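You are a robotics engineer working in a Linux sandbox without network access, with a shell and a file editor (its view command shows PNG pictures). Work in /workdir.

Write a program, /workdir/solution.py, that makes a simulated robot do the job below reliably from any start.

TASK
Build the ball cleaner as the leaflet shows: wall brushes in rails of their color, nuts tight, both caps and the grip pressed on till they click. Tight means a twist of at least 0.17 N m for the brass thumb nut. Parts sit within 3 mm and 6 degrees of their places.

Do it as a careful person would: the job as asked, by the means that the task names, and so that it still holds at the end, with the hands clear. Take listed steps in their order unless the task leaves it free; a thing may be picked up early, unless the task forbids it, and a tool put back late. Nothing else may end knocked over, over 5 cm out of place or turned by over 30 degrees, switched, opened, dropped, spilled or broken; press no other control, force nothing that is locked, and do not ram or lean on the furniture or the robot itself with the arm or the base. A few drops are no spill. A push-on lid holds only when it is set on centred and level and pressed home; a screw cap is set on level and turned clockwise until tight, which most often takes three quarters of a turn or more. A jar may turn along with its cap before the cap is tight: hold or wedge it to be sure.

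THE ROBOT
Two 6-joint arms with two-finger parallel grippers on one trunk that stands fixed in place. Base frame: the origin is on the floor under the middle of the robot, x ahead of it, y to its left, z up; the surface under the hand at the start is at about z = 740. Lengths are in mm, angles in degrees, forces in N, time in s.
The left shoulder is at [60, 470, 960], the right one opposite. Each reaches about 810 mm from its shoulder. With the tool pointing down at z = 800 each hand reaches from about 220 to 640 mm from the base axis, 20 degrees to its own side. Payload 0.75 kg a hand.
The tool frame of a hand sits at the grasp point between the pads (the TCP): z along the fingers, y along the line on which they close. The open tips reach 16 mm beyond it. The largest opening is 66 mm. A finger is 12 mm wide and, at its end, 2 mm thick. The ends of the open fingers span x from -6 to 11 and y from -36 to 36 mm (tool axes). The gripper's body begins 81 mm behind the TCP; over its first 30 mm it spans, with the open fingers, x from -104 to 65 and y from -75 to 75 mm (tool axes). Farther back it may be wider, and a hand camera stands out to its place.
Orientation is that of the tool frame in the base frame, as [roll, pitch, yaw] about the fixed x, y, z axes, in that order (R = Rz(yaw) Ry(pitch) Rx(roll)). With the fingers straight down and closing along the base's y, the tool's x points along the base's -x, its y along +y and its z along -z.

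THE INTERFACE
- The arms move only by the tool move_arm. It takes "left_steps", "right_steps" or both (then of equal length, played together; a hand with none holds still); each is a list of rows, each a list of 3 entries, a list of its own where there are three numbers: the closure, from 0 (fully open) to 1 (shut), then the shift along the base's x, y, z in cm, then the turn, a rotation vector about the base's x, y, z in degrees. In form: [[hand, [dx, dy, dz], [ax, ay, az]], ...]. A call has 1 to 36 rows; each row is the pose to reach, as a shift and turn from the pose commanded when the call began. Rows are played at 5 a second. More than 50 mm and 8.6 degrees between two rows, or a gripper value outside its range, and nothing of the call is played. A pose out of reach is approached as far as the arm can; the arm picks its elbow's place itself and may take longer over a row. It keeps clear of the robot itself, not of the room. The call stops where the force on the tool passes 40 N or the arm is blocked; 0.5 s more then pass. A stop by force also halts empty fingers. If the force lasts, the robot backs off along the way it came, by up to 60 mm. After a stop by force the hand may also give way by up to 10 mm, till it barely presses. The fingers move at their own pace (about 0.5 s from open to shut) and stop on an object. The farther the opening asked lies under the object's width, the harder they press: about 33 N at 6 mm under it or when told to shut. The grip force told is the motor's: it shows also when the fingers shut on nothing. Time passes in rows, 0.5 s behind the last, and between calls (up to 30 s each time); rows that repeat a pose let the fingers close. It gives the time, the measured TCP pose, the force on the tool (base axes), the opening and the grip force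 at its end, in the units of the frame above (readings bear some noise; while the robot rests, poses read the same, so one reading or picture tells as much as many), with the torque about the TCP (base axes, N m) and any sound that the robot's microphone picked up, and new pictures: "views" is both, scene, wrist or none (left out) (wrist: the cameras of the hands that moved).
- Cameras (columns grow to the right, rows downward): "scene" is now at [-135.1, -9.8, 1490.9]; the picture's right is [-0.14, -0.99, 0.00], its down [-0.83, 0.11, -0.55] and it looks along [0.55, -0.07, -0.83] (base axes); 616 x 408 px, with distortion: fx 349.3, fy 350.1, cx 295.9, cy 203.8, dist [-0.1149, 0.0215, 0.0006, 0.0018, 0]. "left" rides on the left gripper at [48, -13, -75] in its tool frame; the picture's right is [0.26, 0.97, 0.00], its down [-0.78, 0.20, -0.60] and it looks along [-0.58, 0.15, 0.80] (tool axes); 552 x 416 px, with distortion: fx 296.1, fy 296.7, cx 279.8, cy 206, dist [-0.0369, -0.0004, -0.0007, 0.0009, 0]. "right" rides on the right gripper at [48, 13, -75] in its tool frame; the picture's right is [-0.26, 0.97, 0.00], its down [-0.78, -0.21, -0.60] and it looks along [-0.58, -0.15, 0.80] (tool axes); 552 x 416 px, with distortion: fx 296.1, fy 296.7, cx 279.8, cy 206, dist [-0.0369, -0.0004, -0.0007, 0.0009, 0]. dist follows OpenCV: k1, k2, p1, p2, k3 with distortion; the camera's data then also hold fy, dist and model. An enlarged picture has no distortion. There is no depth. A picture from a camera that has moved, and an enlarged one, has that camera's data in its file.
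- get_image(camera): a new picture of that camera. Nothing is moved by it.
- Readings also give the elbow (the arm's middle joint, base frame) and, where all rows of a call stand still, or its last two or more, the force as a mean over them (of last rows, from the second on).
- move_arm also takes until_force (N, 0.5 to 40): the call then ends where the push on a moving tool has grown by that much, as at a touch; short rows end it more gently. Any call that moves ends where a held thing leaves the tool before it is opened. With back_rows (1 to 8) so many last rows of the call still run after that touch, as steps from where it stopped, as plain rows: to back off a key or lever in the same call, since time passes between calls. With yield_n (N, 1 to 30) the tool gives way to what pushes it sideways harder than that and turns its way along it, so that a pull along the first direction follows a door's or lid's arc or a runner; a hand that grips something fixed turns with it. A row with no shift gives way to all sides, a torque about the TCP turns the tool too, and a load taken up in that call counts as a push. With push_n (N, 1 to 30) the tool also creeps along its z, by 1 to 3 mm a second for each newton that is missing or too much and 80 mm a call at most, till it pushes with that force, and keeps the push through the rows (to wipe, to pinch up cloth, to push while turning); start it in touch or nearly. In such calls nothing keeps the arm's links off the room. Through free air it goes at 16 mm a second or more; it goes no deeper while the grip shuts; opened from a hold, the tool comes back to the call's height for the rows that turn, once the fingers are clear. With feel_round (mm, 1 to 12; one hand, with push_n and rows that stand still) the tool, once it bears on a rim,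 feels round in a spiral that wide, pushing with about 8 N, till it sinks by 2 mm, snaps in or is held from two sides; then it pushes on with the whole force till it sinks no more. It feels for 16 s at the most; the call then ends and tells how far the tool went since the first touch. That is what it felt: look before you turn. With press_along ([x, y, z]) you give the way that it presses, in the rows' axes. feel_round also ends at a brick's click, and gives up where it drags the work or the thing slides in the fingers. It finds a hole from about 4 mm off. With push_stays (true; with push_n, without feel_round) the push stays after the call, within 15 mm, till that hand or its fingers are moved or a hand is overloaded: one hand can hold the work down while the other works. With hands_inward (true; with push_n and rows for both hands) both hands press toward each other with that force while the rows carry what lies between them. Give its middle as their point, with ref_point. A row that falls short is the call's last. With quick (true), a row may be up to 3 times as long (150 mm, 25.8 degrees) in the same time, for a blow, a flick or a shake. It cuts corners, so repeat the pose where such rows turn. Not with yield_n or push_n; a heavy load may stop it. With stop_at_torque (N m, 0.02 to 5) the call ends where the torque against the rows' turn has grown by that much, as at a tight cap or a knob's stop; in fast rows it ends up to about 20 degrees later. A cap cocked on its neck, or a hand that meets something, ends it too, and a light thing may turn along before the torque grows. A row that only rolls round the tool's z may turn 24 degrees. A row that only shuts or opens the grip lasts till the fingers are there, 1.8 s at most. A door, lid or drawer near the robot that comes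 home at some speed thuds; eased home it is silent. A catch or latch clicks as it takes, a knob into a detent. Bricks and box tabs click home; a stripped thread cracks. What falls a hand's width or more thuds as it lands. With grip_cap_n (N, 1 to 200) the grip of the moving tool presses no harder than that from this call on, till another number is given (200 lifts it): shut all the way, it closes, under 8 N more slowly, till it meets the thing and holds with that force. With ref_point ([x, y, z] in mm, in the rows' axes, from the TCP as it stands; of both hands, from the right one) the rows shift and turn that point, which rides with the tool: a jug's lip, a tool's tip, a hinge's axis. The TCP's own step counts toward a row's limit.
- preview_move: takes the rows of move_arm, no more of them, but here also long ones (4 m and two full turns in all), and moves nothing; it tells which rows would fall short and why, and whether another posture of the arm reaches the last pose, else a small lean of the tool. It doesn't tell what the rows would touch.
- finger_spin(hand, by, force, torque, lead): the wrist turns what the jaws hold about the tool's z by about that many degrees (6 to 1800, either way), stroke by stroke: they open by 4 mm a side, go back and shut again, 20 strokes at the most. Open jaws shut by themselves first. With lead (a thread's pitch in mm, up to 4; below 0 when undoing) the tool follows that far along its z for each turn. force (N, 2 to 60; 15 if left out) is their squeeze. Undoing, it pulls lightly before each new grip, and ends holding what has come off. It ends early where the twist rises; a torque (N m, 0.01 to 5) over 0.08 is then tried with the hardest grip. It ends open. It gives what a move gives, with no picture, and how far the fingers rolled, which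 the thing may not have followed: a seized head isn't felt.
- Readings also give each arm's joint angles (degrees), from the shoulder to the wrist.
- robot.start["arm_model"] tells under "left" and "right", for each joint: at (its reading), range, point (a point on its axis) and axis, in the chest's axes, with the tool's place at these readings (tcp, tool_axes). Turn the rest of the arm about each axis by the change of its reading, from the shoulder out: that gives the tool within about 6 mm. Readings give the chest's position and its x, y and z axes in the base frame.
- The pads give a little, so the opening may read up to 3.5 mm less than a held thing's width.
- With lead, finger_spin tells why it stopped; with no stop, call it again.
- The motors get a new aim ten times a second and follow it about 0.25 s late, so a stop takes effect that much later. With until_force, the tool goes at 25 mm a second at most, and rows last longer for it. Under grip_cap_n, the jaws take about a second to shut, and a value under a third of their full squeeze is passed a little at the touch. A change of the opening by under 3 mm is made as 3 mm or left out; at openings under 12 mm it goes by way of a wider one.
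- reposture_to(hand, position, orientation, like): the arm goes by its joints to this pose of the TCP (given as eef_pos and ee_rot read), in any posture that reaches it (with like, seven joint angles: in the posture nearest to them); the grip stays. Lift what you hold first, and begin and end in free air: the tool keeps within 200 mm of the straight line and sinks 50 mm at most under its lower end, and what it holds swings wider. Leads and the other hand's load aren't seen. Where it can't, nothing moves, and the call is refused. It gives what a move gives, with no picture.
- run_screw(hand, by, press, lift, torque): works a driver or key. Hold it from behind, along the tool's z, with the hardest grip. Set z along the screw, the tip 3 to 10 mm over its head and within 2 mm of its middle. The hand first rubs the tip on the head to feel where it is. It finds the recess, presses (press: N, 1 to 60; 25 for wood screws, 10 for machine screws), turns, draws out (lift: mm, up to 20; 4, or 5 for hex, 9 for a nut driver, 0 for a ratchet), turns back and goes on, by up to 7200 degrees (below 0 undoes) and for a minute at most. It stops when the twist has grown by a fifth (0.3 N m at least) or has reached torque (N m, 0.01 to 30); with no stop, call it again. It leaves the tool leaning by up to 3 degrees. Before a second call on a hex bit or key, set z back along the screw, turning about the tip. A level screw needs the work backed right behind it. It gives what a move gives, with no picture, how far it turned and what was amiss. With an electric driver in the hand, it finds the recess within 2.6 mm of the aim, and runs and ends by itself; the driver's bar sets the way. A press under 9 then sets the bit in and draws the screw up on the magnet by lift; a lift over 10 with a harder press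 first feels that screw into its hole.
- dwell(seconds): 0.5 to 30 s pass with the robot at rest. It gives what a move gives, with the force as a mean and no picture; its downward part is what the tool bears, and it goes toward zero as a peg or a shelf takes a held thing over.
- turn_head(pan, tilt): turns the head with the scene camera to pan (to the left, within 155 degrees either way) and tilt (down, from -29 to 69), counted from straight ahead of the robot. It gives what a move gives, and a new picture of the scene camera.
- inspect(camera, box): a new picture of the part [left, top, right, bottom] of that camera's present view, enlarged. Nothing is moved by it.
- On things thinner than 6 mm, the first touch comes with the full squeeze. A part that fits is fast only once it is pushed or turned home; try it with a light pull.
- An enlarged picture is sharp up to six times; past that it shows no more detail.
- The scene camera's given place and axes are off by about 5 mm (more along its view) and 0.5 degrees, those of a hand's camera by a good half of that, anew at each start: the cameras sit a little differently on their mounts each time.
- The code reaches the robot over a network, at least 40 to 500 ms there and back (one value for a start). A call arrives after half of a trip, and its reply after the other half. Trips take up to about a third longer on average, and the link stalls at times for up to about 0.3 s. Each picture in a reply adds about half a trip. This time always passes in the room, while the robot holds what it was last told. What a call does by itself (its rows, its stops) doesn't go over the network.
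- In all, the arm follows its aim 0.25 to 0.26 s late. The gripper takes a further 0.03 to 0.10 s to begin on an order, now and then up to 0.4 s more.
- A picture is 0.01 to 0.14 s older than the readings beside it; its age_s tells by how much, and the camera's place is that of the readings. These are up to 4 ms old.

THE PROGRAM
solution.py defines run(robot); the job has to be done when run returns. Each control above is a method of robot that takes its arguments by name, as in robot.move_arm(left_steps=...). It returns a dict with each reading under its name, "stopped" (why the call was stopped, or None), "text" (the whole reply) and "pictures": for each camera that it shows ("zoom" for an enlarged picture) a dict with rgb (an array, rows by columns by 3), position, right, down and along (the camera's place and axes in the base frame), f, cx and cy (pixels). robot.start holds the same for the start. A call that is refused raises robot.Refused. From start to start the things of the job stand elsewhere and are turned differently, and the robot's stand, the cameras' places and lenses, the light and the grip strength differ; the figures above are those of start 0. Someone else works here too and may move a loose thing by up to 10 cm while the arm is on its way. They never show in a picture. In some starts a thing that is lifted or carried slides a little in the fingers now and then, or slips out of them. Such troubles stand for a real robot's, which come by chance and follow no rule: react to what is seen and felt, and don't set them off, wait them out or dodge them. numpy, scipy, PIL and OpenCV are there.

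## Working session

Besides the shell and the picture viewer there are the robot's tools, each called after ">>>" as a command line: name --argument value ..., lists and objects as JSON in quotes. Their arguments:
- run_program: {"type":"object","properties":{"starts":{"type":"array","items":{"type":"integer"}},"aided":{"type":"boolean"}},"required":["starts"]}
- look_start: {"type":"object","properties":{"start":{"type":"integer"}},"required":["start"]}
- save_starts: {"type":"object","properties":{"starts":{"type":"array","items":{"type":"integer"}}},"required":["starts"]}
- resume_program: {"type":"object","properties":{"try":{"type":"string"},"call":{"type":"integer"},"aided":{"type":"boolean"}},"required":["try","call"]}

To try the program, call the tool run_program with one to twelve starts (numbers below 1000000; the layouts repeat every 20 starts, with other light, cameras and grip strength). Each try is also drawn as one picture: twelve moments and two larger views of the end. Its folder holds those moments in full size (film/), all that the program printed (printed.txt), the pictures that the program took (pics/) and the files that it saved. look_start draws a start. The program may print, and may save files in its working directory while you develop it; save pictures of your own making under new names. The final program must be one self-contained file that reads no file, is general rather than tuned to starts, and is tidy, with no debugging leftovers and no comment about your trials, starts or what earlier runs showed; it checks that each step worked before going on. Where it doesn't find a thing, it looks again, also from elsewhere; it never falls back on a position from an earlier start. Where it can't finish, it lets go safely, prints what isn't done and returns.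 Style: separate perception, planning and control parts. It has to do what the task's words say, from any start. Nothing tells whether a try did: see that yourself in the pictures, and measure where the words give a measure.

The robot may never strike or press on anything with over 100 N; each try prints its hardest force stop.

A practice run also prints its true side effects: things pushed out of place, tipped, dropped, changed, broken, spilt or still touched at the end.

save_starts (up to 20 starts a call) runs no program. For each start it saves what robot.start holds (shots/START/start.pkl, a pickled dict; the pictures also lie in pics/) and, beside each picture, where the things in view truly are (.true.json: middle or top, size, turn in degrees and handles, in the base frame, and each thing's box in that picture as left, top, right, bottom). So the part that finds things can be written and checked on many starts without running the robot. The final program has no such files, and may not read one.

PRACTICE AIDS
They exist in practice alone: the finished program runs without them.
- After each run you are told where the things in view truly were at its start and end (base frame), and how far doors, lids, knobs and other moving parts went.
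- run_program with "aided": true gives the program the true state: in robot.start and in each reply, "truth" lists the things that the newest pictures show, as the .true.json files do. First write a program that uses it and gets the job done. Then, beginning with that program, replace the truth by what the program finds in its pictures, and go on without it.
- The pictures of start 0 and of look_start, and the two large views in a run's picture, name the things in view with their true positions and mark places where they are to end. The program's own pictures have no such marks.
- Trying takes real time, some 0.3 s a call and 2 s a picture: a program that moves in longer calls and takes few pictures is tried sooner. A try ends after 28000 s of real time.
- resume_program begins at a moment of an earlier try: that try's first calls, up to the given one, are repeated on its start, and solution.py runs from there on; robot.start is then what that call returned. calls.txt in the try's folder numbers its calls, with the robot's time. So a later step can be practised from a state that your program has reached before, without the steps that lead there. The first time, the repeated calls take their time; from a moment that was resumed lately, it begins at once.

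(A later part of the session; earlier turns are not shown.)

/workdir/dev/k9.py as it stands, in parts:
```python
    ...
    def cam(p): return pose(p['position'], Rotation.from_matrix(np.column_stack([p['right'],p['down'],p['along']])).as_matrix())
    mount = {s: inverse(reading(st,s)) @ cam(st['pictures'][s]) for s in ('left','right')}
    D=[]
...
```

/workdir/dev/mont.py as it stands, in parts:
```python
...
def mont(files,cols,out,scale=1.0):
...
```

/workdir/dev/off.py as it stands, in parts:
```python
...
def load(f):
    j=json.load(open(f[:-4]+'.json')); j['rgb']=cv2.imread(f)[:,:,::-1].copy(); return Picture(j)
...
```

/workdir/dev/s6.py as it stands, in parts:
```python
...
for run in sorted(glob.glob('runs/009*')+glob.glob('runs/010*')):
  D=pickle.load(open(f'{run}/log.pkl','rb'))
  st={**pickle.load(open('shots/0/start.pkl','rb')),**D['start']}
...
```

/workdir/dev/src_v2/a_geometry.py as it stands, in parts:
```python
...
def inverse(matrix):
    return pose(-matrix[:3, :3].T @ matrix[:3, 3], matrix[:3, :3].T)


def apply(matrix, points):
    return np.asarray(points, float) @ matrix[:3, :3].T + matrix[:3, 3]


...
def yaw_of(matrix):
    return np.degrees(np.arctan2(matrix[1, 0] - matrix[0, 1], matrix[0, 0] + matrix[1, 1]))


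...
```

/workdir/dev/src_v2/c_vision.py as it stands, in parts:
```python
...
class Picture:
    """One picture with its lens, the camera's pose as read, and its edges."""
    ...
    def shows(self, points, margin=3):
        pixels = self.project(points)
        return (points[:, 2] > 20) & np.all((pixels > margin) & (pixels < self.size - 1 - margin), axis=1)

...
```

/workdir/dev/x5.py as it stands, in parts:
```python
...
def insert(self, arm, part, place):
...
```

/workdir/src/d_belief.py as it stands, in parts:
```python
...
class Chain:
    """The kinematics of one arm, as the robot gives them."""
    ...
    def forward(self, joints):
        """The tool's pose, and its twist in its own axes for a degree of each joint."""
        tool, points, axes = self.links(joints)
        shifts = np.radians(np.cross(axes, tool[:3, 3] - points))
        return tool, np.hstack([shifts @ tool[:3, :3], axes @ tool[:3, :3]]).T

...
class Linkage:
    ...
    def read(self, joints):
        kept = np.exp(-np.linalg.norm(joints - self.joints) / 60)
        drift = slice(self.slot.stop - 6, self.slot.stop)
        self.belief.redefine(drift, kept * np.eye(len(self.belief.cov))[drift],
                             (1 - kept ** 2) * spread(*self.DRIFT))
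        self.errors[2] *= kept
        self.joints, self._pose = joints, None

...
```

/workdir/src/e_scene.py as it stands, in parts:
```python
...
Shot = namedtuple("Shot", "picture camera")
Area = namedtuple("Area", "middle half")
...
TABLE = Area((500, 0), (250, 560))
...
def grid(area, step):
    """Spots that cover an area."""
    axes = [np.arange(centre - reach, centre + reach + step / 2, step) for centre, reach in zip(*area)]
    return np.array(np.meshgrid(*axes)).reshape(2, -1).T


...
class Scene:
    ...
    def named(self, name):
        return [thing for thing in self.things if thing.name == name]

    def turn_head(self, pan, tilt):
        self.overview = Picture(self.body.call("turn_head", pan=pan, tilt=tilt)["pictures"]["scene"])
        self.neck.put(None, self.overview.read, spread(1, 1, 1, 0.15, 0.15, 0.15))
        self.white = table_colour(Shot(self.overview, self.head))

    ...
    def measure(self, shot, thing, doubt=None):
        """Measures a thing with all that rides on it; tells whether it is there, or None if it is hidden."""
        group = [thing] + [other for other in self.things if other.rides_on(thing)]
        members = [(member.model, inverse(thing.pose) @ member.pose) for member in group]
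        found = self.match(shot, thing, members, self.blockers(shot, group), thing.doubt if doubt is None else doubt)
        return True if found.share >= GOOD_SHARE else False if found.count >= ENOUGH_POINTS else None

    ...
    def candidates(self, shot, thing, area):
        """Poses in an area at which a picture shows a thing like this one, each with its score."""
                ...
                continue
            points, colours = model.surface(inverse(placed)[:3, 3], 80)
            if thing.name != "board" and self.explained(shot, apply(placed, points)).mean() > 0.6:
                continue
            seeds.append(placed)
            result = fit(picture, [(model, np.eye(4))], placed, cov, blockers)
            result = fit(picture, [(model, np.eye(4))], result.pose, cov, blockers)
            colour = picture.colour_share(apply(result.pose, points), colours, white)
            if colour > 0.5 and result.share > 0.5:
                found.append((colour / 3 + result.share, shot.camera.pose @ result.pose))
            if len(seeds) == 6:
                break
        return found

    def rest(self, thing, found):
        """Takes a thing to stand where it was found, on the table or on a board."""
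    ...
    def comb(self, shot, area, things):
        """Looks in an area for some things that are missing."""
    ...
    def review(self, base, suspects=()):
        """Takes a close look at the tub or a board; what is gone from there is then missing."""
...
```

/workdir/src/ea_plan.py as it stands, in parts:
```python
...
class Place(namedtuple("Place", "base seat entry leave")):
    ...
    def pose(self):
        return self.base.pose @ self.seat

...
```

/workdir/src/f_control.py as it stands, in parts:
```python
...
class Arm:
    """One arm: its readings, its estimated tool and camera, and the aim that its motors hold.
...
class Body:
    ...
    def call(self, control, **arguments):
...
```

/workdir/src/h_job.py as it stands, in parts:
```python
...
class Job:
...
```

View /tmp/p.png

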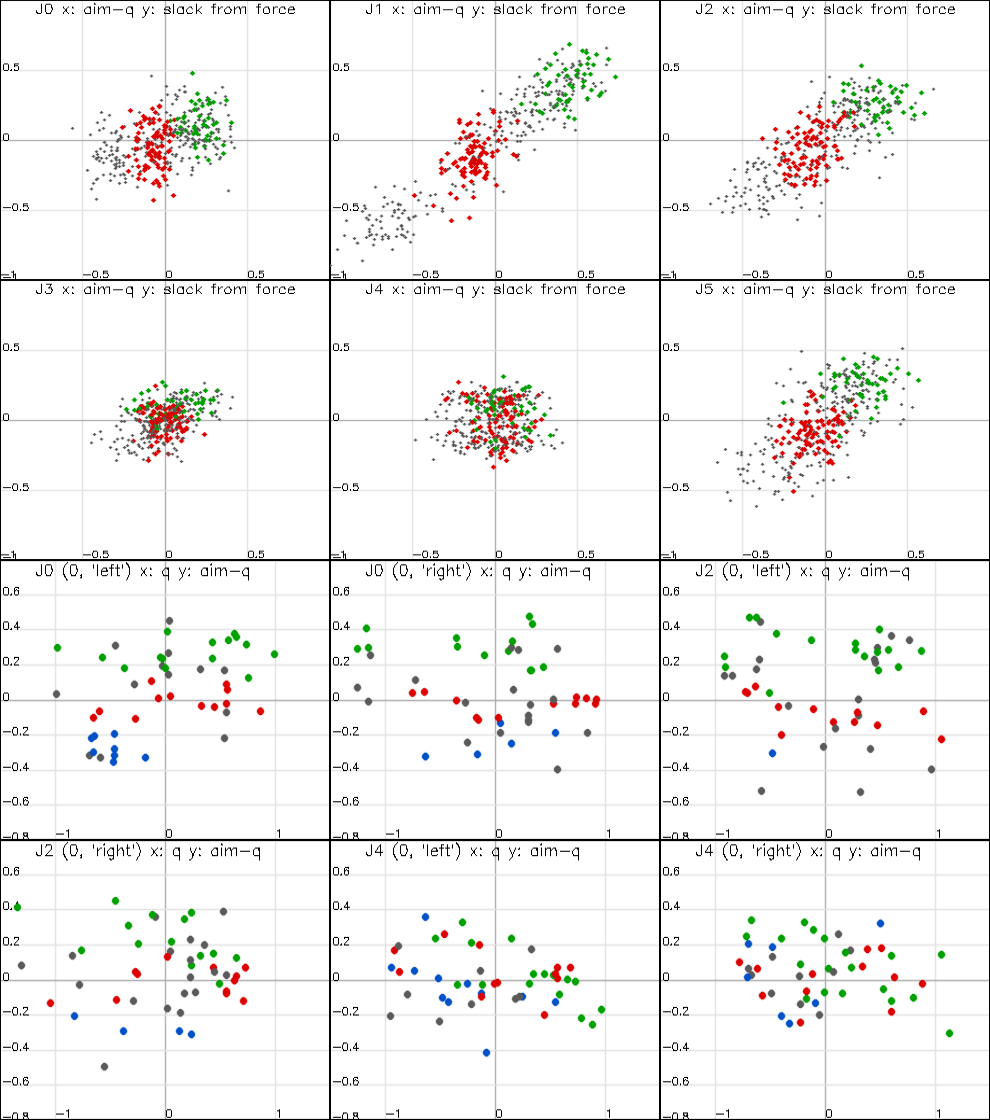

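```bash
cd /workdir && cat > dev/k12.py <<'EOF'
exec(open('dev/off.py').read()); exec(open('dev/plot.py').read())
from scipy.optimize import least_squares
R=pickle.load(open('/tmp/R.pkl','rb')); runs=sorted({r['run'] for r in R})
E={}; 
for run in runs:
    X=[r for r in R if r['run']==run]; D=pickle.load(open(f'runs/014_start{run[0]}/data.pkl','rb')); ch=Chain.__new__(Chain); vars(ch).update(D['chain'][run[1]])
    q=np.array([(r['q'][-1]+r['j'][-1])/2 for r in X])
    def sim(p,j):
        y=X[0]['q0'][j]; out=[]
        for r in X:
            for a in r['aims'][:,j]: y=np.clip(y,a-p[1]-p[0],a-p[1]+p[0])
            out.append(r['aims'][-1][j]-p[1] if r['style'] in 'CE' else y)
            y=out[-1]
        return np.array(out)
    e=[];P=[]
    for j in range(6):
        s=least_squares(lambda p:sim(p,j)-q[:,j],[Arm.BAND[j],X[0]['d0'][j]]); e.append(-s.fun); P.append(s.x[0])
    e=np.array(e).T; T,J=ch.forward(q.mean(0)); c=e@J.T; c=np.c_[c[:,:3]@T[:3,:3].T,c[:,3:]@T[:3,:3].T]; E[run]=(e,c,q,X,J,T)
    print(run,'band',np.array(P),'res',e.std(0),'cart',c.std(0),'lag1',np.array([np.corrcoef(e[1:,j],e[:-1,j])[0,1] for j in range(6)]))
e=np.vstack([E[r][0] for r in runs]); print(np.corrcoef(e.T))
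for st in 'ABFCDE': print(st,np.vstack([E[r][1][[x['style']==st for x in E[r][3]]] for r in runs]).std(0))
# variogram against distance between targets
P=[]
for r in runs:
    e,c,q,X,J,T=E[r]; x=(q-q.mean(0))@J.T
    for a in range(len(q)):
        for b in range(a-1): P.append((np.linalg.norm((x[a]-x[b])[:3]),a-b,*(c[a]-c[b])**2/2))
P=np.array(P)
for lo,hi in ((0,2),(2,3),(3,5),(5,8),(8,12),(12,30)): m=(P[:,0]>lo)&(P[:,0]<=hi); print('dist',lo,hi,m.sum(),np.sqrt(P[m,2:].mean(0)))
for lo,hi in ((1,2),(2,4),(4,8),(8,16),(16,48)): m=(P[:,1]>lo)&(P[:,1]<=hi); print('lag',lo,hi,m.sum(),np.sqrt(P[m,2:].mean(0)))
EOF
python3 dev/k12.py
```

```text
(0, 'left') band [0.27 0.51 0.38 0.1  0.06 0.24] res [0.08 0.09 0.09 0.1  0.15 0.09] cart [0.51 0.36 0.58 0.13 0.14 0.13] lag1 [ 0.01  0.21  0.35 -0.01  0.2  -0.15]
(0, 'right') band [0.27 0.62 0.27 0.08 0.1  0.28] res [0.08 0.08 0.11 0.14 0.15 0.15] cart [0.63 0.52 0.67 0.15 0.16 0.14] lag1 [ 0.24 -0.07  0.31  0.09  0.1   0.31]
(1, 'left') band [0.31 0.54 0.36 0.13 0.05 0.27] res [0.06 0.07 0.1  0.11 0.14 0.12] cart [0.42 0.58 0.51 0.13 0.11 0.13] lag1 [ 0.25  0.37  0.17  0.08 -0.05 -0.2 ]
(1, 'right') band [0.31 0.62 0.32 0.12 0.03 0.21] res [0.07 0.08 0.1  0.12 0.12 0.14] cart [0.56 0.43 0.53 0.12 0.13 0.12] lag1 [ 0.16 -0.01 -0.11  0.15 -0.06  0.1 ]
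(4, 'left') band [0.26 0.46 0.34 0.08 0.07 0.19] res [0.1  0.11 0.11 0.11 0.16 0.15] cart [0.6  0.58 0.64 0.15 0.11 0.11] lag1 [0.29 0.17 0.34 0.04 0.07 0.16]
(4, 'right') band [0.24 0.57 0.38 0.07 0.1  0.25] res [0.09 0.11 0.16 0.12 0.13 0.15] cart [0.57 0.7  0.79 0.14 0.12 0.13] lag1 [0.09 0.13 0.11 0.03 0.22 0.22]
(5, 'left') band [0.25 0.53 0.35 0.1  0.08 0.28] res [0.1  0.12 0.12 0.11 0.14 0.13] cart [0.47 0.71 0.65 0.14 0.12 0.13] lag1 [ 0.14  0.3   0.4  -0.03 -0.03  0.09]
(5, 'right') band [0.28 0.59 0.31 0.05 0.05 0.27] res [0.08 0.12 0.15 0.12 0.17 0.11] cart [0.68 0.62 0.77 0.17 0.12 0.13] lag1 [-0.01  0.29  0.13  0.29 -0.03  0.14]
[[ 1.   -0.04  0.05 -0.45  0.05  0.43]
 [-0.04  1.   -0.43  0.06  0.3  -0.02]
 [ 0.05 -0.43  1.   -0.11 -0.51  0.05]
 [-0.45  0.06 -0.11  1.    0.02 -0.38]
 [ 0.05  0.3  -0.51  0.02  1.    0.03]
 [ 0.43 -0.02  0.05 -0.38  0.03  1.  ]]
A [0.55 0.63 0.58 0.15 0.13 0.14]
B [0.56 0.56 0.59 0.15 0.14 0.12]
F [0.52 0.56 0.72 0.15 0.12 0.14]
C [0.61 0.54 0.64 0.11 0.1  0.12]
D [0.57 0.55 0.57 0.14 0.13 0.12]
E [0.5  0.59 0.61 0.13 0.12 0.11]
dist 0 2 77 [0.51 0.62 0.57 0.17 0.12 0.11]
dist 2 3 187 [0.57 0.5  0.56 0.13 0.12 0.13]
dist 3 5 722 [0.58 0.6  0.63 0.15 0.13 0.13]
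dist 5 8 2092 [0.58 0.56 0.66 0.14 0.13 0.13]
dist 8 12 2812 [0.56 0.55 0.66 0.14 0.13 0.13]
dist 12 30 2746 [0.56 0.63 0.68 0.15 0.13 0.13]
lag 1 2 368 [0.57 0.58 0.65 0.14 0.13 0.13]
lag 2 4 712 [0.57 0.58 0.66 0.14 0.12 0.13]
lag 4 8 1328 [0.56 0.57 0.63 0.14 0.13 0.13]
lag 8 16 2272 [0.56 0.58 0.66 0.14 0.13 0.13]
lag 16 48 3968 [0.57 0.59 0.67 0.15 0.13 0.13]
```

```bash
cd /workdir && cat dev/mont.py dev/crop.py; ls runs/011_start0/pics | sed -n '1,200p' | tr '\n' ' ' | cut -c1-1500; grep -n "nut\|spun" runs/011_start4/say.txt | grep "PINCH\|LOWERED\|TRUTH\|spun\|seen\|>>" | cut -c1-220 | head -30; grep -n ">>" runs/011_start{1,4}/say.txt | cut -c1-250
```

```text
import sys,cv2,numpy as np
def mont(files,cols,out,scale=1.0):
    ims=[cv2.imread(f) if isinstance(f,str) else f for f in files]
    h=max(i.shape[0] for i in ims); w=max(i.shape[1] for i in ims)
    rows=(len(ims)+cols-1)//cols
    M=np.zeros((rows*h,cols*w,3),np.uint8)
    for k,i in enumerate(ims):
        y,x=(k//cols)*h,(k%cols)*w
        M[y:y+i.shape[0],x:x+i.shape[1]]=i
        if isinstance(files[k],str): cv2.putText(M,files[k].split('/')[-1][:-4],(x+3,y+14),0,0.45,(255,0,255),1)
    if scale!=1: M=cv2.resize(M,None,fx=scale,fy=scale,interpolation=cv2.INTER_CUBIC if scale>1 else cv2.INTER_AREA)
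    cv2.imwrite(out,M)
if __name__=='__main__':
    mont(sys.argv[4:],int(sys.argv[2]),sys.argv[1],float(sys.argv[3]))
import cv2,sys,numpy as np
def crop(f,box,s,gamma=1.0,step=20):
    im=cv2.imread(f) if isinstance(f,str) else f
    x0,y0,x1,y1=box
    c=cv2.resize(im[y0:y1,x0:x1],None,fx=s,fy=s,interpolation=cv2.INTER_CUBIC)
    c=(255*(c/255.)**gamma).astype(np.uint8)
    for x in range((x0+step-1)//step*step,x1,step):
        X=int((x-x0+.5)*s); cv2.line(c,(X,0),(X,6),(255,0,255),1); cv2.putText(c,str(x),(X-10,17),0,0.35,(255,0,255),1)
    for y in range((y0+step-1)//step*step,y1,step):
        Y=int((y-y0+.5)*s); cv2.line(c,(0,Y),(6,Y),(255,0,255),1); cv2.putText(c,str(y),(8,Y+4),0,0.35,(255,0,255),1)
    return c
if __name__=='__main__':
    a=sys.argv
    cv2.imwrite(a[1],crop(a[2],[int(v) for v in a[3:7]],float(a[7]),float(a[8]) if len(a)>8 else 1))
000_left.json 000_left.png 000_right.json 000_right.png 000_scene.json 000_scene.png 002_scene.json 002_scene.png 003_zoom.json 003_zoom.png 004_zoom.json 004_zoom.png 005_zoom.json 005_zoom.png 009_left.json 009_left.png 011_left.json 011_left.png 024_left.json 024_left.png 029_right.json 029_right.png 032_right.json 032_right.png 045_right.json 045_right.png 048_left.json 048_left.png 050_left.json 050_left.png 057_left.json 057_left.png 058_zoom.json 058_zoom.png 062_left.json 062_left.png 063_zoom.json 063_zoom.png 066_left.json 066_left.png 067_zoom.json 067_zoom.png 078_left.json 078_left.png 081_right.json 081_right.png 085_right.json 085_right.png 090_right.json 090_right.png 091_zoom.json 091_zoom.png 094_right.json 094_right.png 095_zoom.json 095_zoom.png 098_right.json 098_right.png 099_zoom.json 099_zoom.png 111_right.json 111_right.png 113_right.json 113_right.png 117_right.json 117_right.png 121_right.json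 121_right.png 124_right.json 124_right.png 132_right.json 132_right.png 134_right.json 134_right.png 137_right.json 137_right.png 144_right.json 144_right.png 146_right.json 146_right.png 148_right.json 148_right.png 156_right.json 156_right.png 163_right.json 163_right.png 166_right.json 166_right.png 169_right.json 169_right.png 171_scene.json 171_scene.png 172_zoom.json 172_zoom.png 173_zoom.json 173_zoom.png 174_zoom.json 174_zoom.png 176_right.json 176_right.png 179_right.json 179_right.png 184_right.json 184_right.png 186_right.json 186_right.png 189_rig
385:[242 333.4] ===== PINCH nut right [ 0  0 11] 200 34 at [ 679. -164.  749.]
408:[260 362.2]   LOWERED nut [ 0.2 -1.3 -1.  -0.1 -0.  -0.1] F [-6.4 -4.6  5.9]
413:[263 365.6] ===== PINCH nut right [ 3. -1. 11.] 160 0 at [460. -60. 738.]
438:[283 393.8]   LOWERED nut [-2.3  1.3 12.7  0.2  0.3  0. ] F [-0.3 -2.4 12.1]
449:[291 403.4]   LOWERED nut [-1.4  0.6 12.7  0.5  0.5 -0.3] F [-1.4 -3.5 15. ]
454:[292 403.4]    TRUTH nut [-29.1 -80.6 103.5] 81.0 {'size': [25.0, 25.0, 17.0], 'tilt': 1, 'foot_top_z': [843.0, 860.0]}
456:[293 426.3]   spun [ 279.  -136.4  862. ] F [-1.7 -2.   0.4] T [ 0.06 -0.04  0.  ] w 0.6 J7 172.0 {'stopped': 'the grip shut on nothing', 'time': 426.3, 'heard': 'thud', 'fingers rolled': 160.0, 'strokes': 2}
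462:[297 430.1] ===== PINCH nut right [-1. -3. 11.] 80 0 at [ 272. -129.  807.]
489:[307 444.2] ===== PINCH nut right [-1. -3. 11.] 80 0 at [ 274. -128.  811.]
runs/011_start4/say.txt:455:[293 426.3]    >> finger_spin the grip shut on nothing || heard: thud | fingers rolled: 160.0 | strokes: 2 | stopped: the grip shut on nothing
```

```bash
cd /workdir && python3 - <<'EOF'
import sys; sys.path.insert(0,'dev')
from mont import mont
mont([f'runs/011_start0/pics/{n}_right.png' for n in (124,134,144,156,163,169)],3,'/tmp/m.png',0.9)
EOF
```

```text
(no output)
```

View /tmp/m.png

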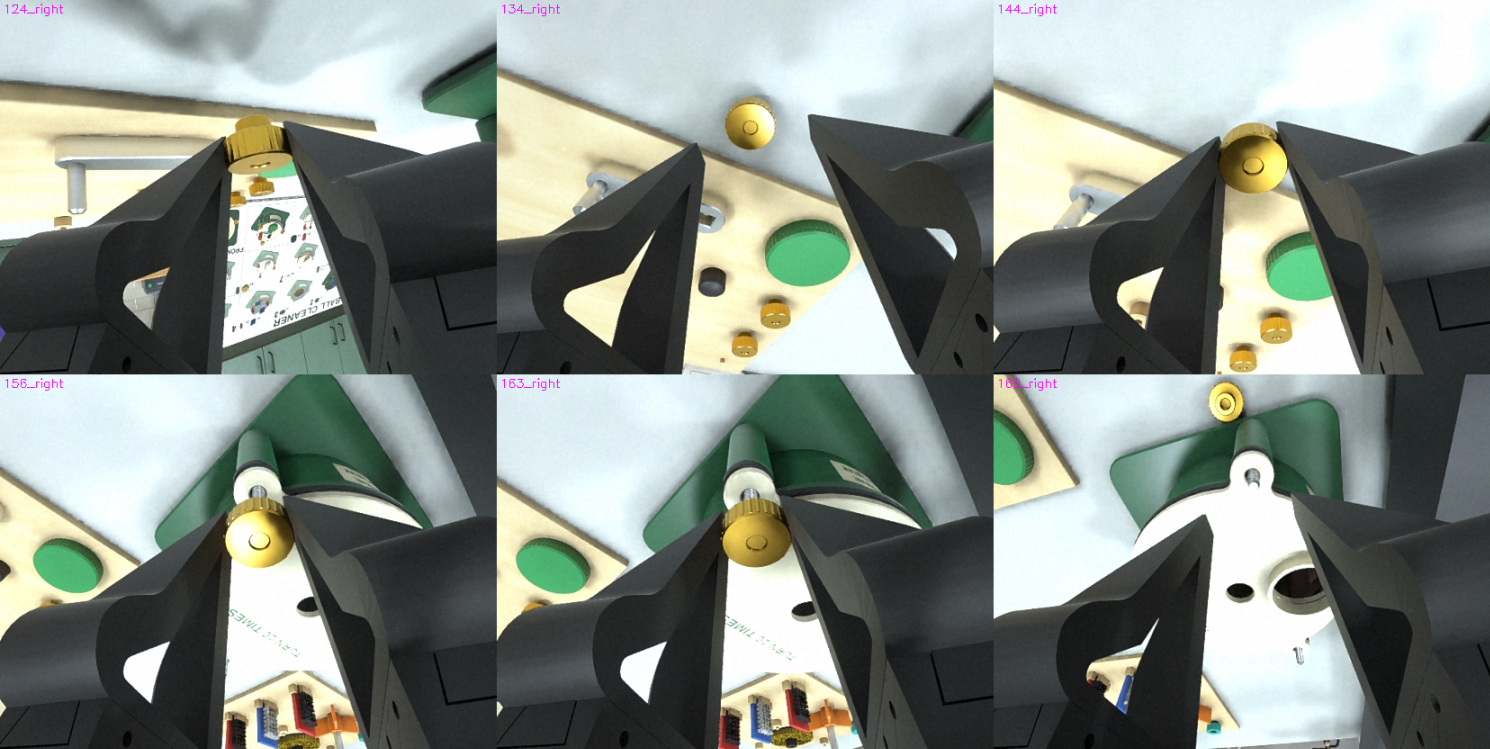

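```bash
cd /workdir && cat > dev/replay.py <<'EOF'
exec(open('dev/off.py').read())
class Replay:
    """Replays a run's replies in order."""
    class Refused(Exception): pass
    def __init__(s, run):
        s.run = run; D = pickle.load(open(f'{run}/log.pkl', 'rb')); s.log = D['log']; s.i = 0
        s.files = sorted(f for f in glob.glob(f'{run}/pics/*.png') if not os.path.basename(f).startswith('000'))
        k = 0
        for e in s.log:
            for c, p in (e['reply'].get('pictures') or {}).items():
                p['file'] = s.files[k]; k += 1
        s.start = dict(D['start']); s.start['pictures'] = {}
        for c in ('scene', 'left', 'right'):
            j = json.load(open(f'{run}/pics/000_{c}.json')); j['rgb'] = cv2.imread(f'{run}/pics/000_{c}.png')[:, :, ::-1].copy(); s.start['pictures'][c] = j
    def reply(s, i):
        r = s.log[i]['reply']
        for p in (r.get('pictures') or {}).values(): p['rgb'] = cv2.imread(p['file'])[:, :, ::-1].copy()
        return r
    def __getattr__(s, name):
        def f(**kw):
            assert s.log[s.i]['name'] == name, (s.i, name, s.log[s.i]['name']); s.i += 1
            return s.reply(s.i - 1)
        return f
EOF
cat > dev/s7.py <<'EOF'
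exec(open('dev/replay.py').read())
for k in map(int, sys.argv[1:]):
    rb = Replay(f'runs/011_start{k}'); job = Job(rb); sc = job.scene
    job.body.call('move_arm'); sc.turn_head(0, 46); shot = Shot(sc.overview, sc.head)
    print('start', k, sc.white, [(e['name'], e['args'].get('box')) for e in rb.log[2:8]])
    for t in sc.kit[:3]:
        c = sc.candidates(shot, t, TABLE); print('  ', t.name, [(round(s, 2), p[:2, 3].round().tolist(), round(yaw_of(p))) for s, p in c])
        if c: sc.rest(t, max(c, key=lambda e: e[0])[1]); sc.measure(shot, t)
    cv2.imwrite(f'/tmp/ov{k}.png', sc.overview.rgb[:, :, ::-1])
EOF
python3 dev/s7.py 0 1 2 3 4 5; python3 dev/mont.py /tmp/m.png 2 1.2 /tmp/ov1.png /tmp/ov5.png
```

```text
start 0 [177.53 189.31 189.03] [('inspect', [212, 165, 360, 263]), ('inspect', [117, 169, 252, 258]), ('inspect', [329, 169, 463, 257]), ('move_arm', None), ('get_image', None), ('move_arm', None)]
   board [(np.float32(0.94), [560.0, 306.0], 0), (np.float32(0.91), [560.0, -273.0], 0), (np.float32(0.93), [560.0, 306.0], 180), (np.float32(0.94), [560.0, -273.0], -180), (np.float32(0.78), [579.0, 287.0], 90), (np.float32(0.78), [581.0, -255.0], 90)]
   board [(np.float32(0.95), [565.0, -275.0], 0), (np.float32(0.97), [565.0, -275.0], -180), (np.float32(0.78), [585.0, -256.0], 90)]
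   tub [(np.float32(0.95), [509.0, 16.0], -4), (np.float32(0.79), [510.0, 16.0], 177), (np.float32(0.78), [509.0, 16.0], 86), (np.float32(0.79), [509.0, 16.0], -93), (np.float32(0.78), [510.0, 16.0], 177)]
start 1 [199.86 208.14 199.41] [('inspect', [218, 169, 355, 260]), ('inspect', [140, 169, 259, 248]), ('inspect', [202, 226, 390, 351]), ('inspect', [57, 224, 247, 350]), ('inspect', [344, 223, 536, 351]), ('inspect', [220, 158, 371, 258])]
   board [(np.float32(0.77), [579.0, 302.0], -1), (np.float32(0.73), [598.0, 281.0], 89), (np.float32(0.76), [579.0, 302.0], 179)]
   board []
   tub [(np.float32(0.77), [495.0, 21.0], 174), (np.float32(0.87), [494.0, 21.0], -7), (np.float32(0.74), [494.0, 21.0], 84), (np.float32(0.73), [494.0, 21.0], -96)]
start 2 [163.27 186.97 191.1 ] [('inspect', [224, 166, 373, 265]), ('inspect', [334, 165, 473, 257]), ('inspect', [110, 168, 252, 262]), ('move_arm', None), ('get_image', None), ('move_arm', None)]
   board [(np.float32(0.97), [553.0, 307.0], 2), (np.float32(0.99), [574.0, -286.0], -180), (np.float32(0.97), [574.0, -286.0], 0), (np.float32(0.97), [553.0, 307.0], -178), (np.float32(0.74), [594.0, -265.0], 91), (np.float32(0.83), [574.0, 288.0], 92)]
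   board [(np.float32(0.99), [556.0, 310.0], 2), (np.float32(0.83), [576.0, 291.0], 92), (np.float32(0.98), [556.0, 310.0], -178)]
   tub [(np.float32(0.94), [501.0, -3.0], 0), (np.float32(0.78), [501.0, -3.0], 90), (np.float32(0.8), [502.0, -3.0], 179), (np.float32(0.79), [500.0, -3.0], -90), (np.float32(0.8), [502.0, -3.0], 180)]
start 3 [179.42 192.75 188.19] [('inspect', [213, 172, 355, 266]), ('inspect', [124, 167, 251, 251]), ('inspect', [324, 168, 450, 251]), ('move_arm', None), ('get_image', None), ('move_arm', None)]
   board [(np.float32(0.89), [579.0, 322.0], 0), (np.float32(0.87), [576.0, -263.0], 0), (np.float32(0.76), [598.0, 300.0], 90), (np.float32(0.89), [576.0, -263.0], -180), (np.float32(0.88), [579.0, 322.0], -180)]
   board [(np.float32(0.86), [573.0, -264.0], 1), (np.float32(0.88), [573.0, -264.0], -179)]
   tub [(np.float32(0.93), [482.0, 23.0], -2), (np.float32(0.77), [482.0, 22.0], 88), (np.float32(0.79), [483.0, 23.0], 177), (np.float32(0.76), [482.0, 23.0], -92), (np.float32(0.79), [483.0, 23.0], 177)]
start 4 [214.84 207.48 195.69] [('inspect', [213, 167, 371, 272]), ('inspect', [114, 167, 256, 261]), ('inspect', [332, 165, 473, 258]), ('move_arm', None), ('get_image', None), ('move_arm', None)]
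   board [(np.float32(0.88), [562.0, 291.0], -1), (np.float32(0.83), [572.0, -276.0], 1), (np.float32(0.85), [572.0, -276.0], -179), (np.float32(0.79), [580.0, 271.0], 89), (np.float32(0.87), [562.0, 291.0], 179)]
   board [(np.float32(0.83), [572.0, -274.0], 0), (np.float32(0.84), [572.0, -274.0], -180)]
   tub [(np.float32(0.94), [488.0, 6.0], -3), (np.float32(0.79), [489.0, 6.0], 176), (np.float32(0.76), [488.0, 5.0], 87), (np.float32(0.78), [488.0, 6.0], -93), (np.float32(0.95), [488.0, 6.0], -3)]
start 5 [200.47 202.32 192.48] [('inspect', [217, 165, 368, 264]), ('inspect', [114, 166, 251, 257]), ('inspect', [330, 168, 466, 257]), ('move_arm', None), ('get_image', None), ('move_arm', None)]
   board [(np.float32(0.88), [569.0, 305.0], 0), (np.float32(0.85), [565.0, -274.0], 0), (np.float32(0.87), [565.0, -274.0], -180), (np.float32(0.77), [588.0, 286.0], 90), (np.float32(0.88), [569.0, 305.0], 180), (np.float32(0.72), [586.0, -255.0], 90)]
   board [(np.float32(0.87), [566.0, -274.0], 0), (np.float32(0.89), [566.0, -274.0], -180), (np.float32(0.72), [586.0, -255.0], 90)]
   tub [(np.float32(0.9), [506.0, 2.0], -3), (np.float32(0.76), [507.0, 2.0], 177), (np.float32(0.75), [506.0, 2.0], 88), (np.float32(0.75), [507.0, 2.0], -93), (np.float32(0.75), [507.0, 2.0], 177)]
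```

View /tmp/m.png

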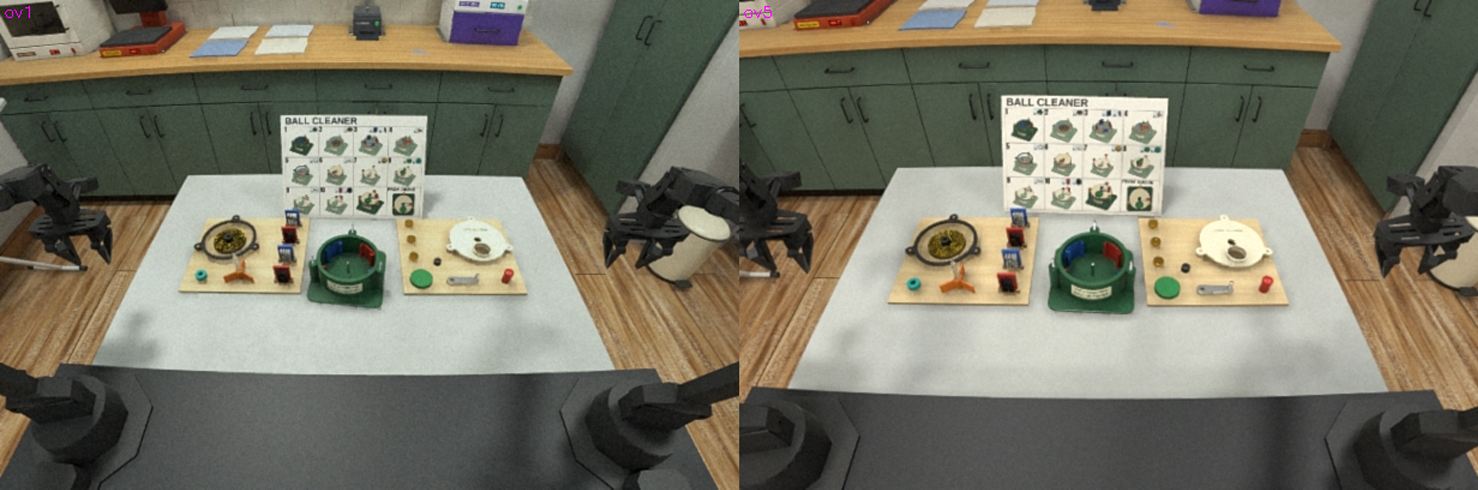

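```bash
cd /workdir && python3 - <<'EOF'
import re
p='src/e_scene.py'; s=open(p).read()
s=s.replace("""            if colour > 0.5 and result.share > 0.5:
                found.append((colour / 3 + result.share, shot.camera.pose @ result.pose))""","""            if colour > 0.5 and result.share > (0.35 if thing.name == "board" else 0.5):
                found.append((colour / 3 + result.share, shot.camera.pose @ result.pose, colour, result.share))""")
open(p,'w').write(s)
EOF
cat > dev/s8.py <<'EOF'
exec(open('dev/replay.py').read())
for k in map(int, sys.argv[1:]):
    rb = Replay(f'runs/011_start{k}'); job = Job(rb); sc = job.scene
    job.body.call('move_arm'); sc.turn_head(0, 46); shot = Shot(sc.overview, sc.head)
    sc.comb(shot, TABLE, sc.kit[:3]); sc.review(sc.tub)
    shots = [Shot(Picture(rb.reply(i)['pictures']['zoom']), sc.head) for i in range(3, 12) if rb.log[i]['name'] == 'inspect']
    print('start', k, [b.pose[:2, 3].round() for b in sc.named('board')])
    views = []
    for b in sc.named('board'):
        sh = max(shots, key=lambda s: s.picture.shows(apply(inverse(sc.head.pose), grid(Area(b.pose[:2,3],(140,160)),20)@np.eye(2,3)+(0,0,749))).mean()); print('  board', sc.measure(sh, b)); views.append((sh, Area(b.pose[:2, 3], np.ptp(b.corners, axis=0)[:2] / 2)))
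    for t in sc.missing:
        t0 = time.time(); c = sorted([e for sh, ar in views for e in sc.candidates(sh, t, ar)], key=lambda e: -e[0])
        print(f'  {t.name:16s} {time.time()-t0:.1f}s', ' | '.join(f"{e[1][0,3]:.0f},{e[1][1,3]:.0f},{yaw_of(e[1]):.0f} c{e[2]:.2f} s{e[3]:.2f}" for e in c[:4]))
        if c: sc.rest(t, c[0][1]); sc.measure(views[int(np.argmin([np.linalg.norm(c[0][1][:2,3]-v[1].middle) for v in views]))][0], t)
EOF
(python3 dev/s8.py 1 3 > /tmp/a.txt &  python3 dev/s8.py 5 4 > /tmp/b.txt; wait); cat /tmp/a.txt /tmp/b.txt
```

```text
start 1 [array([577., 301.]), array([ 572., -282.])]
  board True
  board True
  lid              1.9s 603,-345,-1 c0.79 s0.77 | 603,-345,110 c0.82 s0.56 | 603,-345,-110 c0.69 s0.54
  seal ring        1.3s 614,362,-0 c0.91 s0.73 | 615,363,-110 c0.89 s0.71 | 615,363,110 c0.90 s0.69 | 614,363,-140 c0.81 s0.66
  floor brush      0.1s 611,361,-0 c0.79 s0.73
  rotor            2.7s 483,299,60 c0.74 s0.78 | 483,299,180 c0.74 s0.75 | 483,299,-60 c0.71 s0.74
  red wall brush   1.7s 470,184,1 c0.82 s0.80 | 610,183,2 c0.69 s0.72 | 626,169,-76 c0.52 s0.69 | 632,177,-60 c0.58 s0.59
  blue wall brush  1.7s 680,183,2 c0.71 s0.76 | 540,184,1 c0.77 s0.73 | 533,185,-26 c0.51 s0.53
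  red wall brush   1.8s 610,183,2 c0.69 s0.72 | 625,187,11 c0.52 s0.66 | 631,178,-53 c0.51 s0.61
  blue wall brush  1.8s 540,184,1 c0.75 s0.73 | 555,188,15 c0.56 s0.54 | 706,155,56 c0.63 s0.51
  port cap         0.1s 473,-171,0 c0.81 s0.92
  crank            2.2s 467,-248,-0 c0.83 s0.74
  grip             0.1s 469,-394,0 c0.86 s0.82 | 469,-394,-0 c0.85 s0.82
  bushing          0.1s 477,405,0 c0.83 s0.92 | 478,405,0 c0.82 s0.92
  nut              0.2s 546,-159,-0 c0.95 s0.87 | 612,-159,0 c0.95 s0.83 | 677,-160,-0 c0.89 s0.77
  nut              0.1s 612,-159,0 c0.95 s0.83 | 677,-160,-0 c0.89 s0.77
  nut              0.2s 677,-160,0 c0.89 s0.78 | 677,-160,0 c0.89 s0.78 | 677,-160,-0 c0.89 s0.77
  shaft cap        0.2s 531,-222,-0 c0.88 s0.89 | 531,-222,-0 c0.88 s0.89 | 531,-222,0 c0.88 s0.89
start 3 [array([572., 314.]), array([ 577., -269.])]
  board True
  board True
  lid              2.1s 609,-333,0 c0.85 s0.77 | 609,-333,110 c0.84 s0.56
  seal ring        1.4s 606,375,1 c0.94 s0.72 | 607,376,-109 c0.91 s0.69 | 607,376,111 c0.90 s0.69 | 607,376,141 c0.85 s0.66
  floor brush      0.1s 603,374,-0 c0.83 s0.72
  rotor            2.8s 476,310,61 c0.76 s0.80 | 476,310,-179 c0.80 s0.77 | 476,310,-59 c0.74 s0.76
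  red wall brush   1.9s 465,195,2 c0.84 s0.81 | 606,196,3 c0.78 s0.75 | 623,183,-74 c0.53 s0.70 | 630,191,-58 c0.53 s0.58
  blue wall brush  1.7s 676,197,3 c0.80 s0.75 | 536,196,2 c0.82 s0.74 | 536,196,3 c0.80 s0.74 | 674,199,-26 c0.65 s0.56
  red wall brush   1.7s 606,196,3 c0.74 s0.75 | 610,198,19 c0.72 s0.67 | 623,183,-74 c0.53 s0.70 | 630,191,-58 c0.52 s0.57
  blue wall brush  1.7s 536,195,2 c0.82 s0.74 | 536,196,3 c0.80 s0.74 | 542,190,-73 c0.53 s0.59 | 550,200,16 c0.55 s0.56
  port cap         0.1s 476,-161,0 c0.83 s0.91
  crank            2.1s 649,139,93 c0.94 s0.79 | 471,-238,1 c0.82 s0.75
  grip             0.1s 476,-384,0 c0.86 s0.80 | 476,-384,-0 c0.87 s0.80
  bushing          0.2s 469,415,0 c0.92 s0.93 | 469,415,-0 c0.92 s0.92 | 469,415,0 c0.92 s0.93
  nut              0.2s 549,-147,0 c0.95 s0.84 | 614,-147,-0 c0.91 s0.84 | 680,-146,-0 c0.89 s0.77
  nut              0.2s 614,-147,-0 c0.91 s0.83 | 680,-146,-0 c0.89 s0.77
  nut              0.1s 680,-146,-0 c0.89 s0.77 | 679,-146,-0 c0.89 s0.77
  shaft cap        0.2s 535,-211,-0 c0.93 s0.88 | 535,-211,-0 c0.93 s0.88 | 535,-211,-0 c0.93 s0.88
start 5 [array([570., 305.]), array([ 570., -278.])]
  board True
  board True
  lid              2.1s 603,-340,0 c0.84 s0.75 | 603,-340,110 c0.83 s0.55 | 603,-340,-110 c0.71 s0.55
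  seal ring        1.3s 606,368,0 c0.94 s0.69 | 607,368,110 c0.90 s0.66 | 607,369,140 c0.85 s0.64 | 608,369,-134 c0.84 s0.62
  floor brush      0.1s 602,366,0 c0.84 s0.71
  rotor            2.8s 475,304,60 c0.75 s0.78 | 476,304,-180 c0.78 s0.75 | 475,304,-60 c0.73 s0.75
  red wall brush   1.8s 463,188,2 c0.84 s0.81 | 604,189,2 c0.77 s0.71 | 620,175,-77 c0.57 s0.68 | 614,185,-43 c0.71 s0.55
  blue wall brush  1.7s 674,189,3 c0.77 s0.74 | 533,189,2 c0.80 s0.71 | 671,191,-27 c0.64 s0.56 | 526,190,-26 c0.56 s0.52
  red wall brush   1.8s 604,189,2 c0.80 s0.71 | 608,190,19 c0.72 s0.65 | 620,175,-77 c0.57 s0.68 | 625,183,-59 c0.59 s0.60
  blue wall brush  1.8s 533,189,2 c0.80 s0.71 | 540,184,-71 c0.57 s0.62 | 536,193,100 c0.56 s0.52 | 526,190,-26 c0.57 s0.51
  port cap         0.1s 471,-167,-0 c0.81 s0.90
  crank            2.7s 465,-244,0 c0.82 s0.75 | 705,195,2 c0.65 s0.55
  grip             0.1s 470,-389,-0 c0.85 s0.79 | 470,-389,-0 c0.85 s0.79
  bushing          0.2s 469,409,-0 c0.88 s0.92 | 469,409,0 c0.88 s0.92
  nut              0.2s 544,-153,-0 c0.95 s0.82 | 609,-153,-0 c0.88 s0.80 | 675,-153,-0 c0.85 s0.76
  nut              0.2s 609,-153,-0 c0.88 s0.80 | 675,-153,-0 c0.85 s0.76
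  nut              0.1s 675,-153,-0 c0.85 s0.76 | 674,-153,0 c0.84 s0.76
  shaft cap        0.2s 529,-217,0 c0.95 s0.89 | 530,-217,-0 c0.95 s0.89 | 530,-217,-0 c0.95 s0.89
start 4 [array([566., 293.]), array([ 574., -275.])]
  board True
  board True
  lid              2.0s 606,-334,-0 c0.78 s0.75 | 606,-334,110 c0.77 s0.55 | 606,-334,-110 c0.68 s0.54
  seal ring        1.4s 605,358,-1 c0.90 s0.72 | 606,359,-111 c0.89 s0.69 | 605,359,109 c0.89 s0.68 | 606,359,140 c0.84 s0.66
  floor brush      0.1s 601,357,-0 c0.82 s0.71
  rotor            2.6s 473,296,59 c0.74 s0.79 | 473,296,179 c0.76 s0.77 | 473,296,-61 c0.70 s0.75
  red wall brush   1.7s 459,181,-0 c0.73 s0.83 | 601,179,2 c0.67 s0.69 | 616,166,-76 c0.53 s0.66 | 611,176,-43 c0.58 s0.54
  blue wall brush  1.8s 530,180,1 c0.77 s0.78 | 670,178,2 c0.75 s0.75 | 667,181,-28 c0.58 s0.63
  red wall brush   1.8s 601,179,2 c0.67 s0.70 | 605,181,18 c0.60 s0.66 | 616,166,-76 c0.51 s0.61 | 610,175,-43 c0.59 s0.53
  blue wall brush  1.6s 670,178,2 c0.75 s0.75 | 673,179,13 c0.79 s0.63 | 667,181,-28 c0.58 s0.63
  port cap         0.1s 475,-161,-0 c0.81 s0.91
  crank            2.3s 470,-238,0 c0.82 s0.76
  grip             0.2s 474,-384,0 c0.86 s0.81 | 474,-384,-0 c0.85 s0.81
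  bushing          0.2s 468,401,-0 c0.87 s0.93 | 468,401,0 c0.86 s0.93
  nut              0.2s 549,-148,0 c0.94 s0.83 | 614,-148,-0 c0.91 s0.82 | 679,-148,0 c0.87 s0.82
  nut              0.1s 614,-148,-0 c0.91 s0.82 | 679,-148,-0 c0.87 s0.83
  nut              0.1s 679,-148,-0 c0.87 s0.83 | 679,-148,-0 c0.85 s0.83
  shaft cap        0.2s 534,-211,0 c0.87 s0.88 | 534,-211,-0 c0.87 s0.88 | 534,-211,-0 c0.87 s0.88
```

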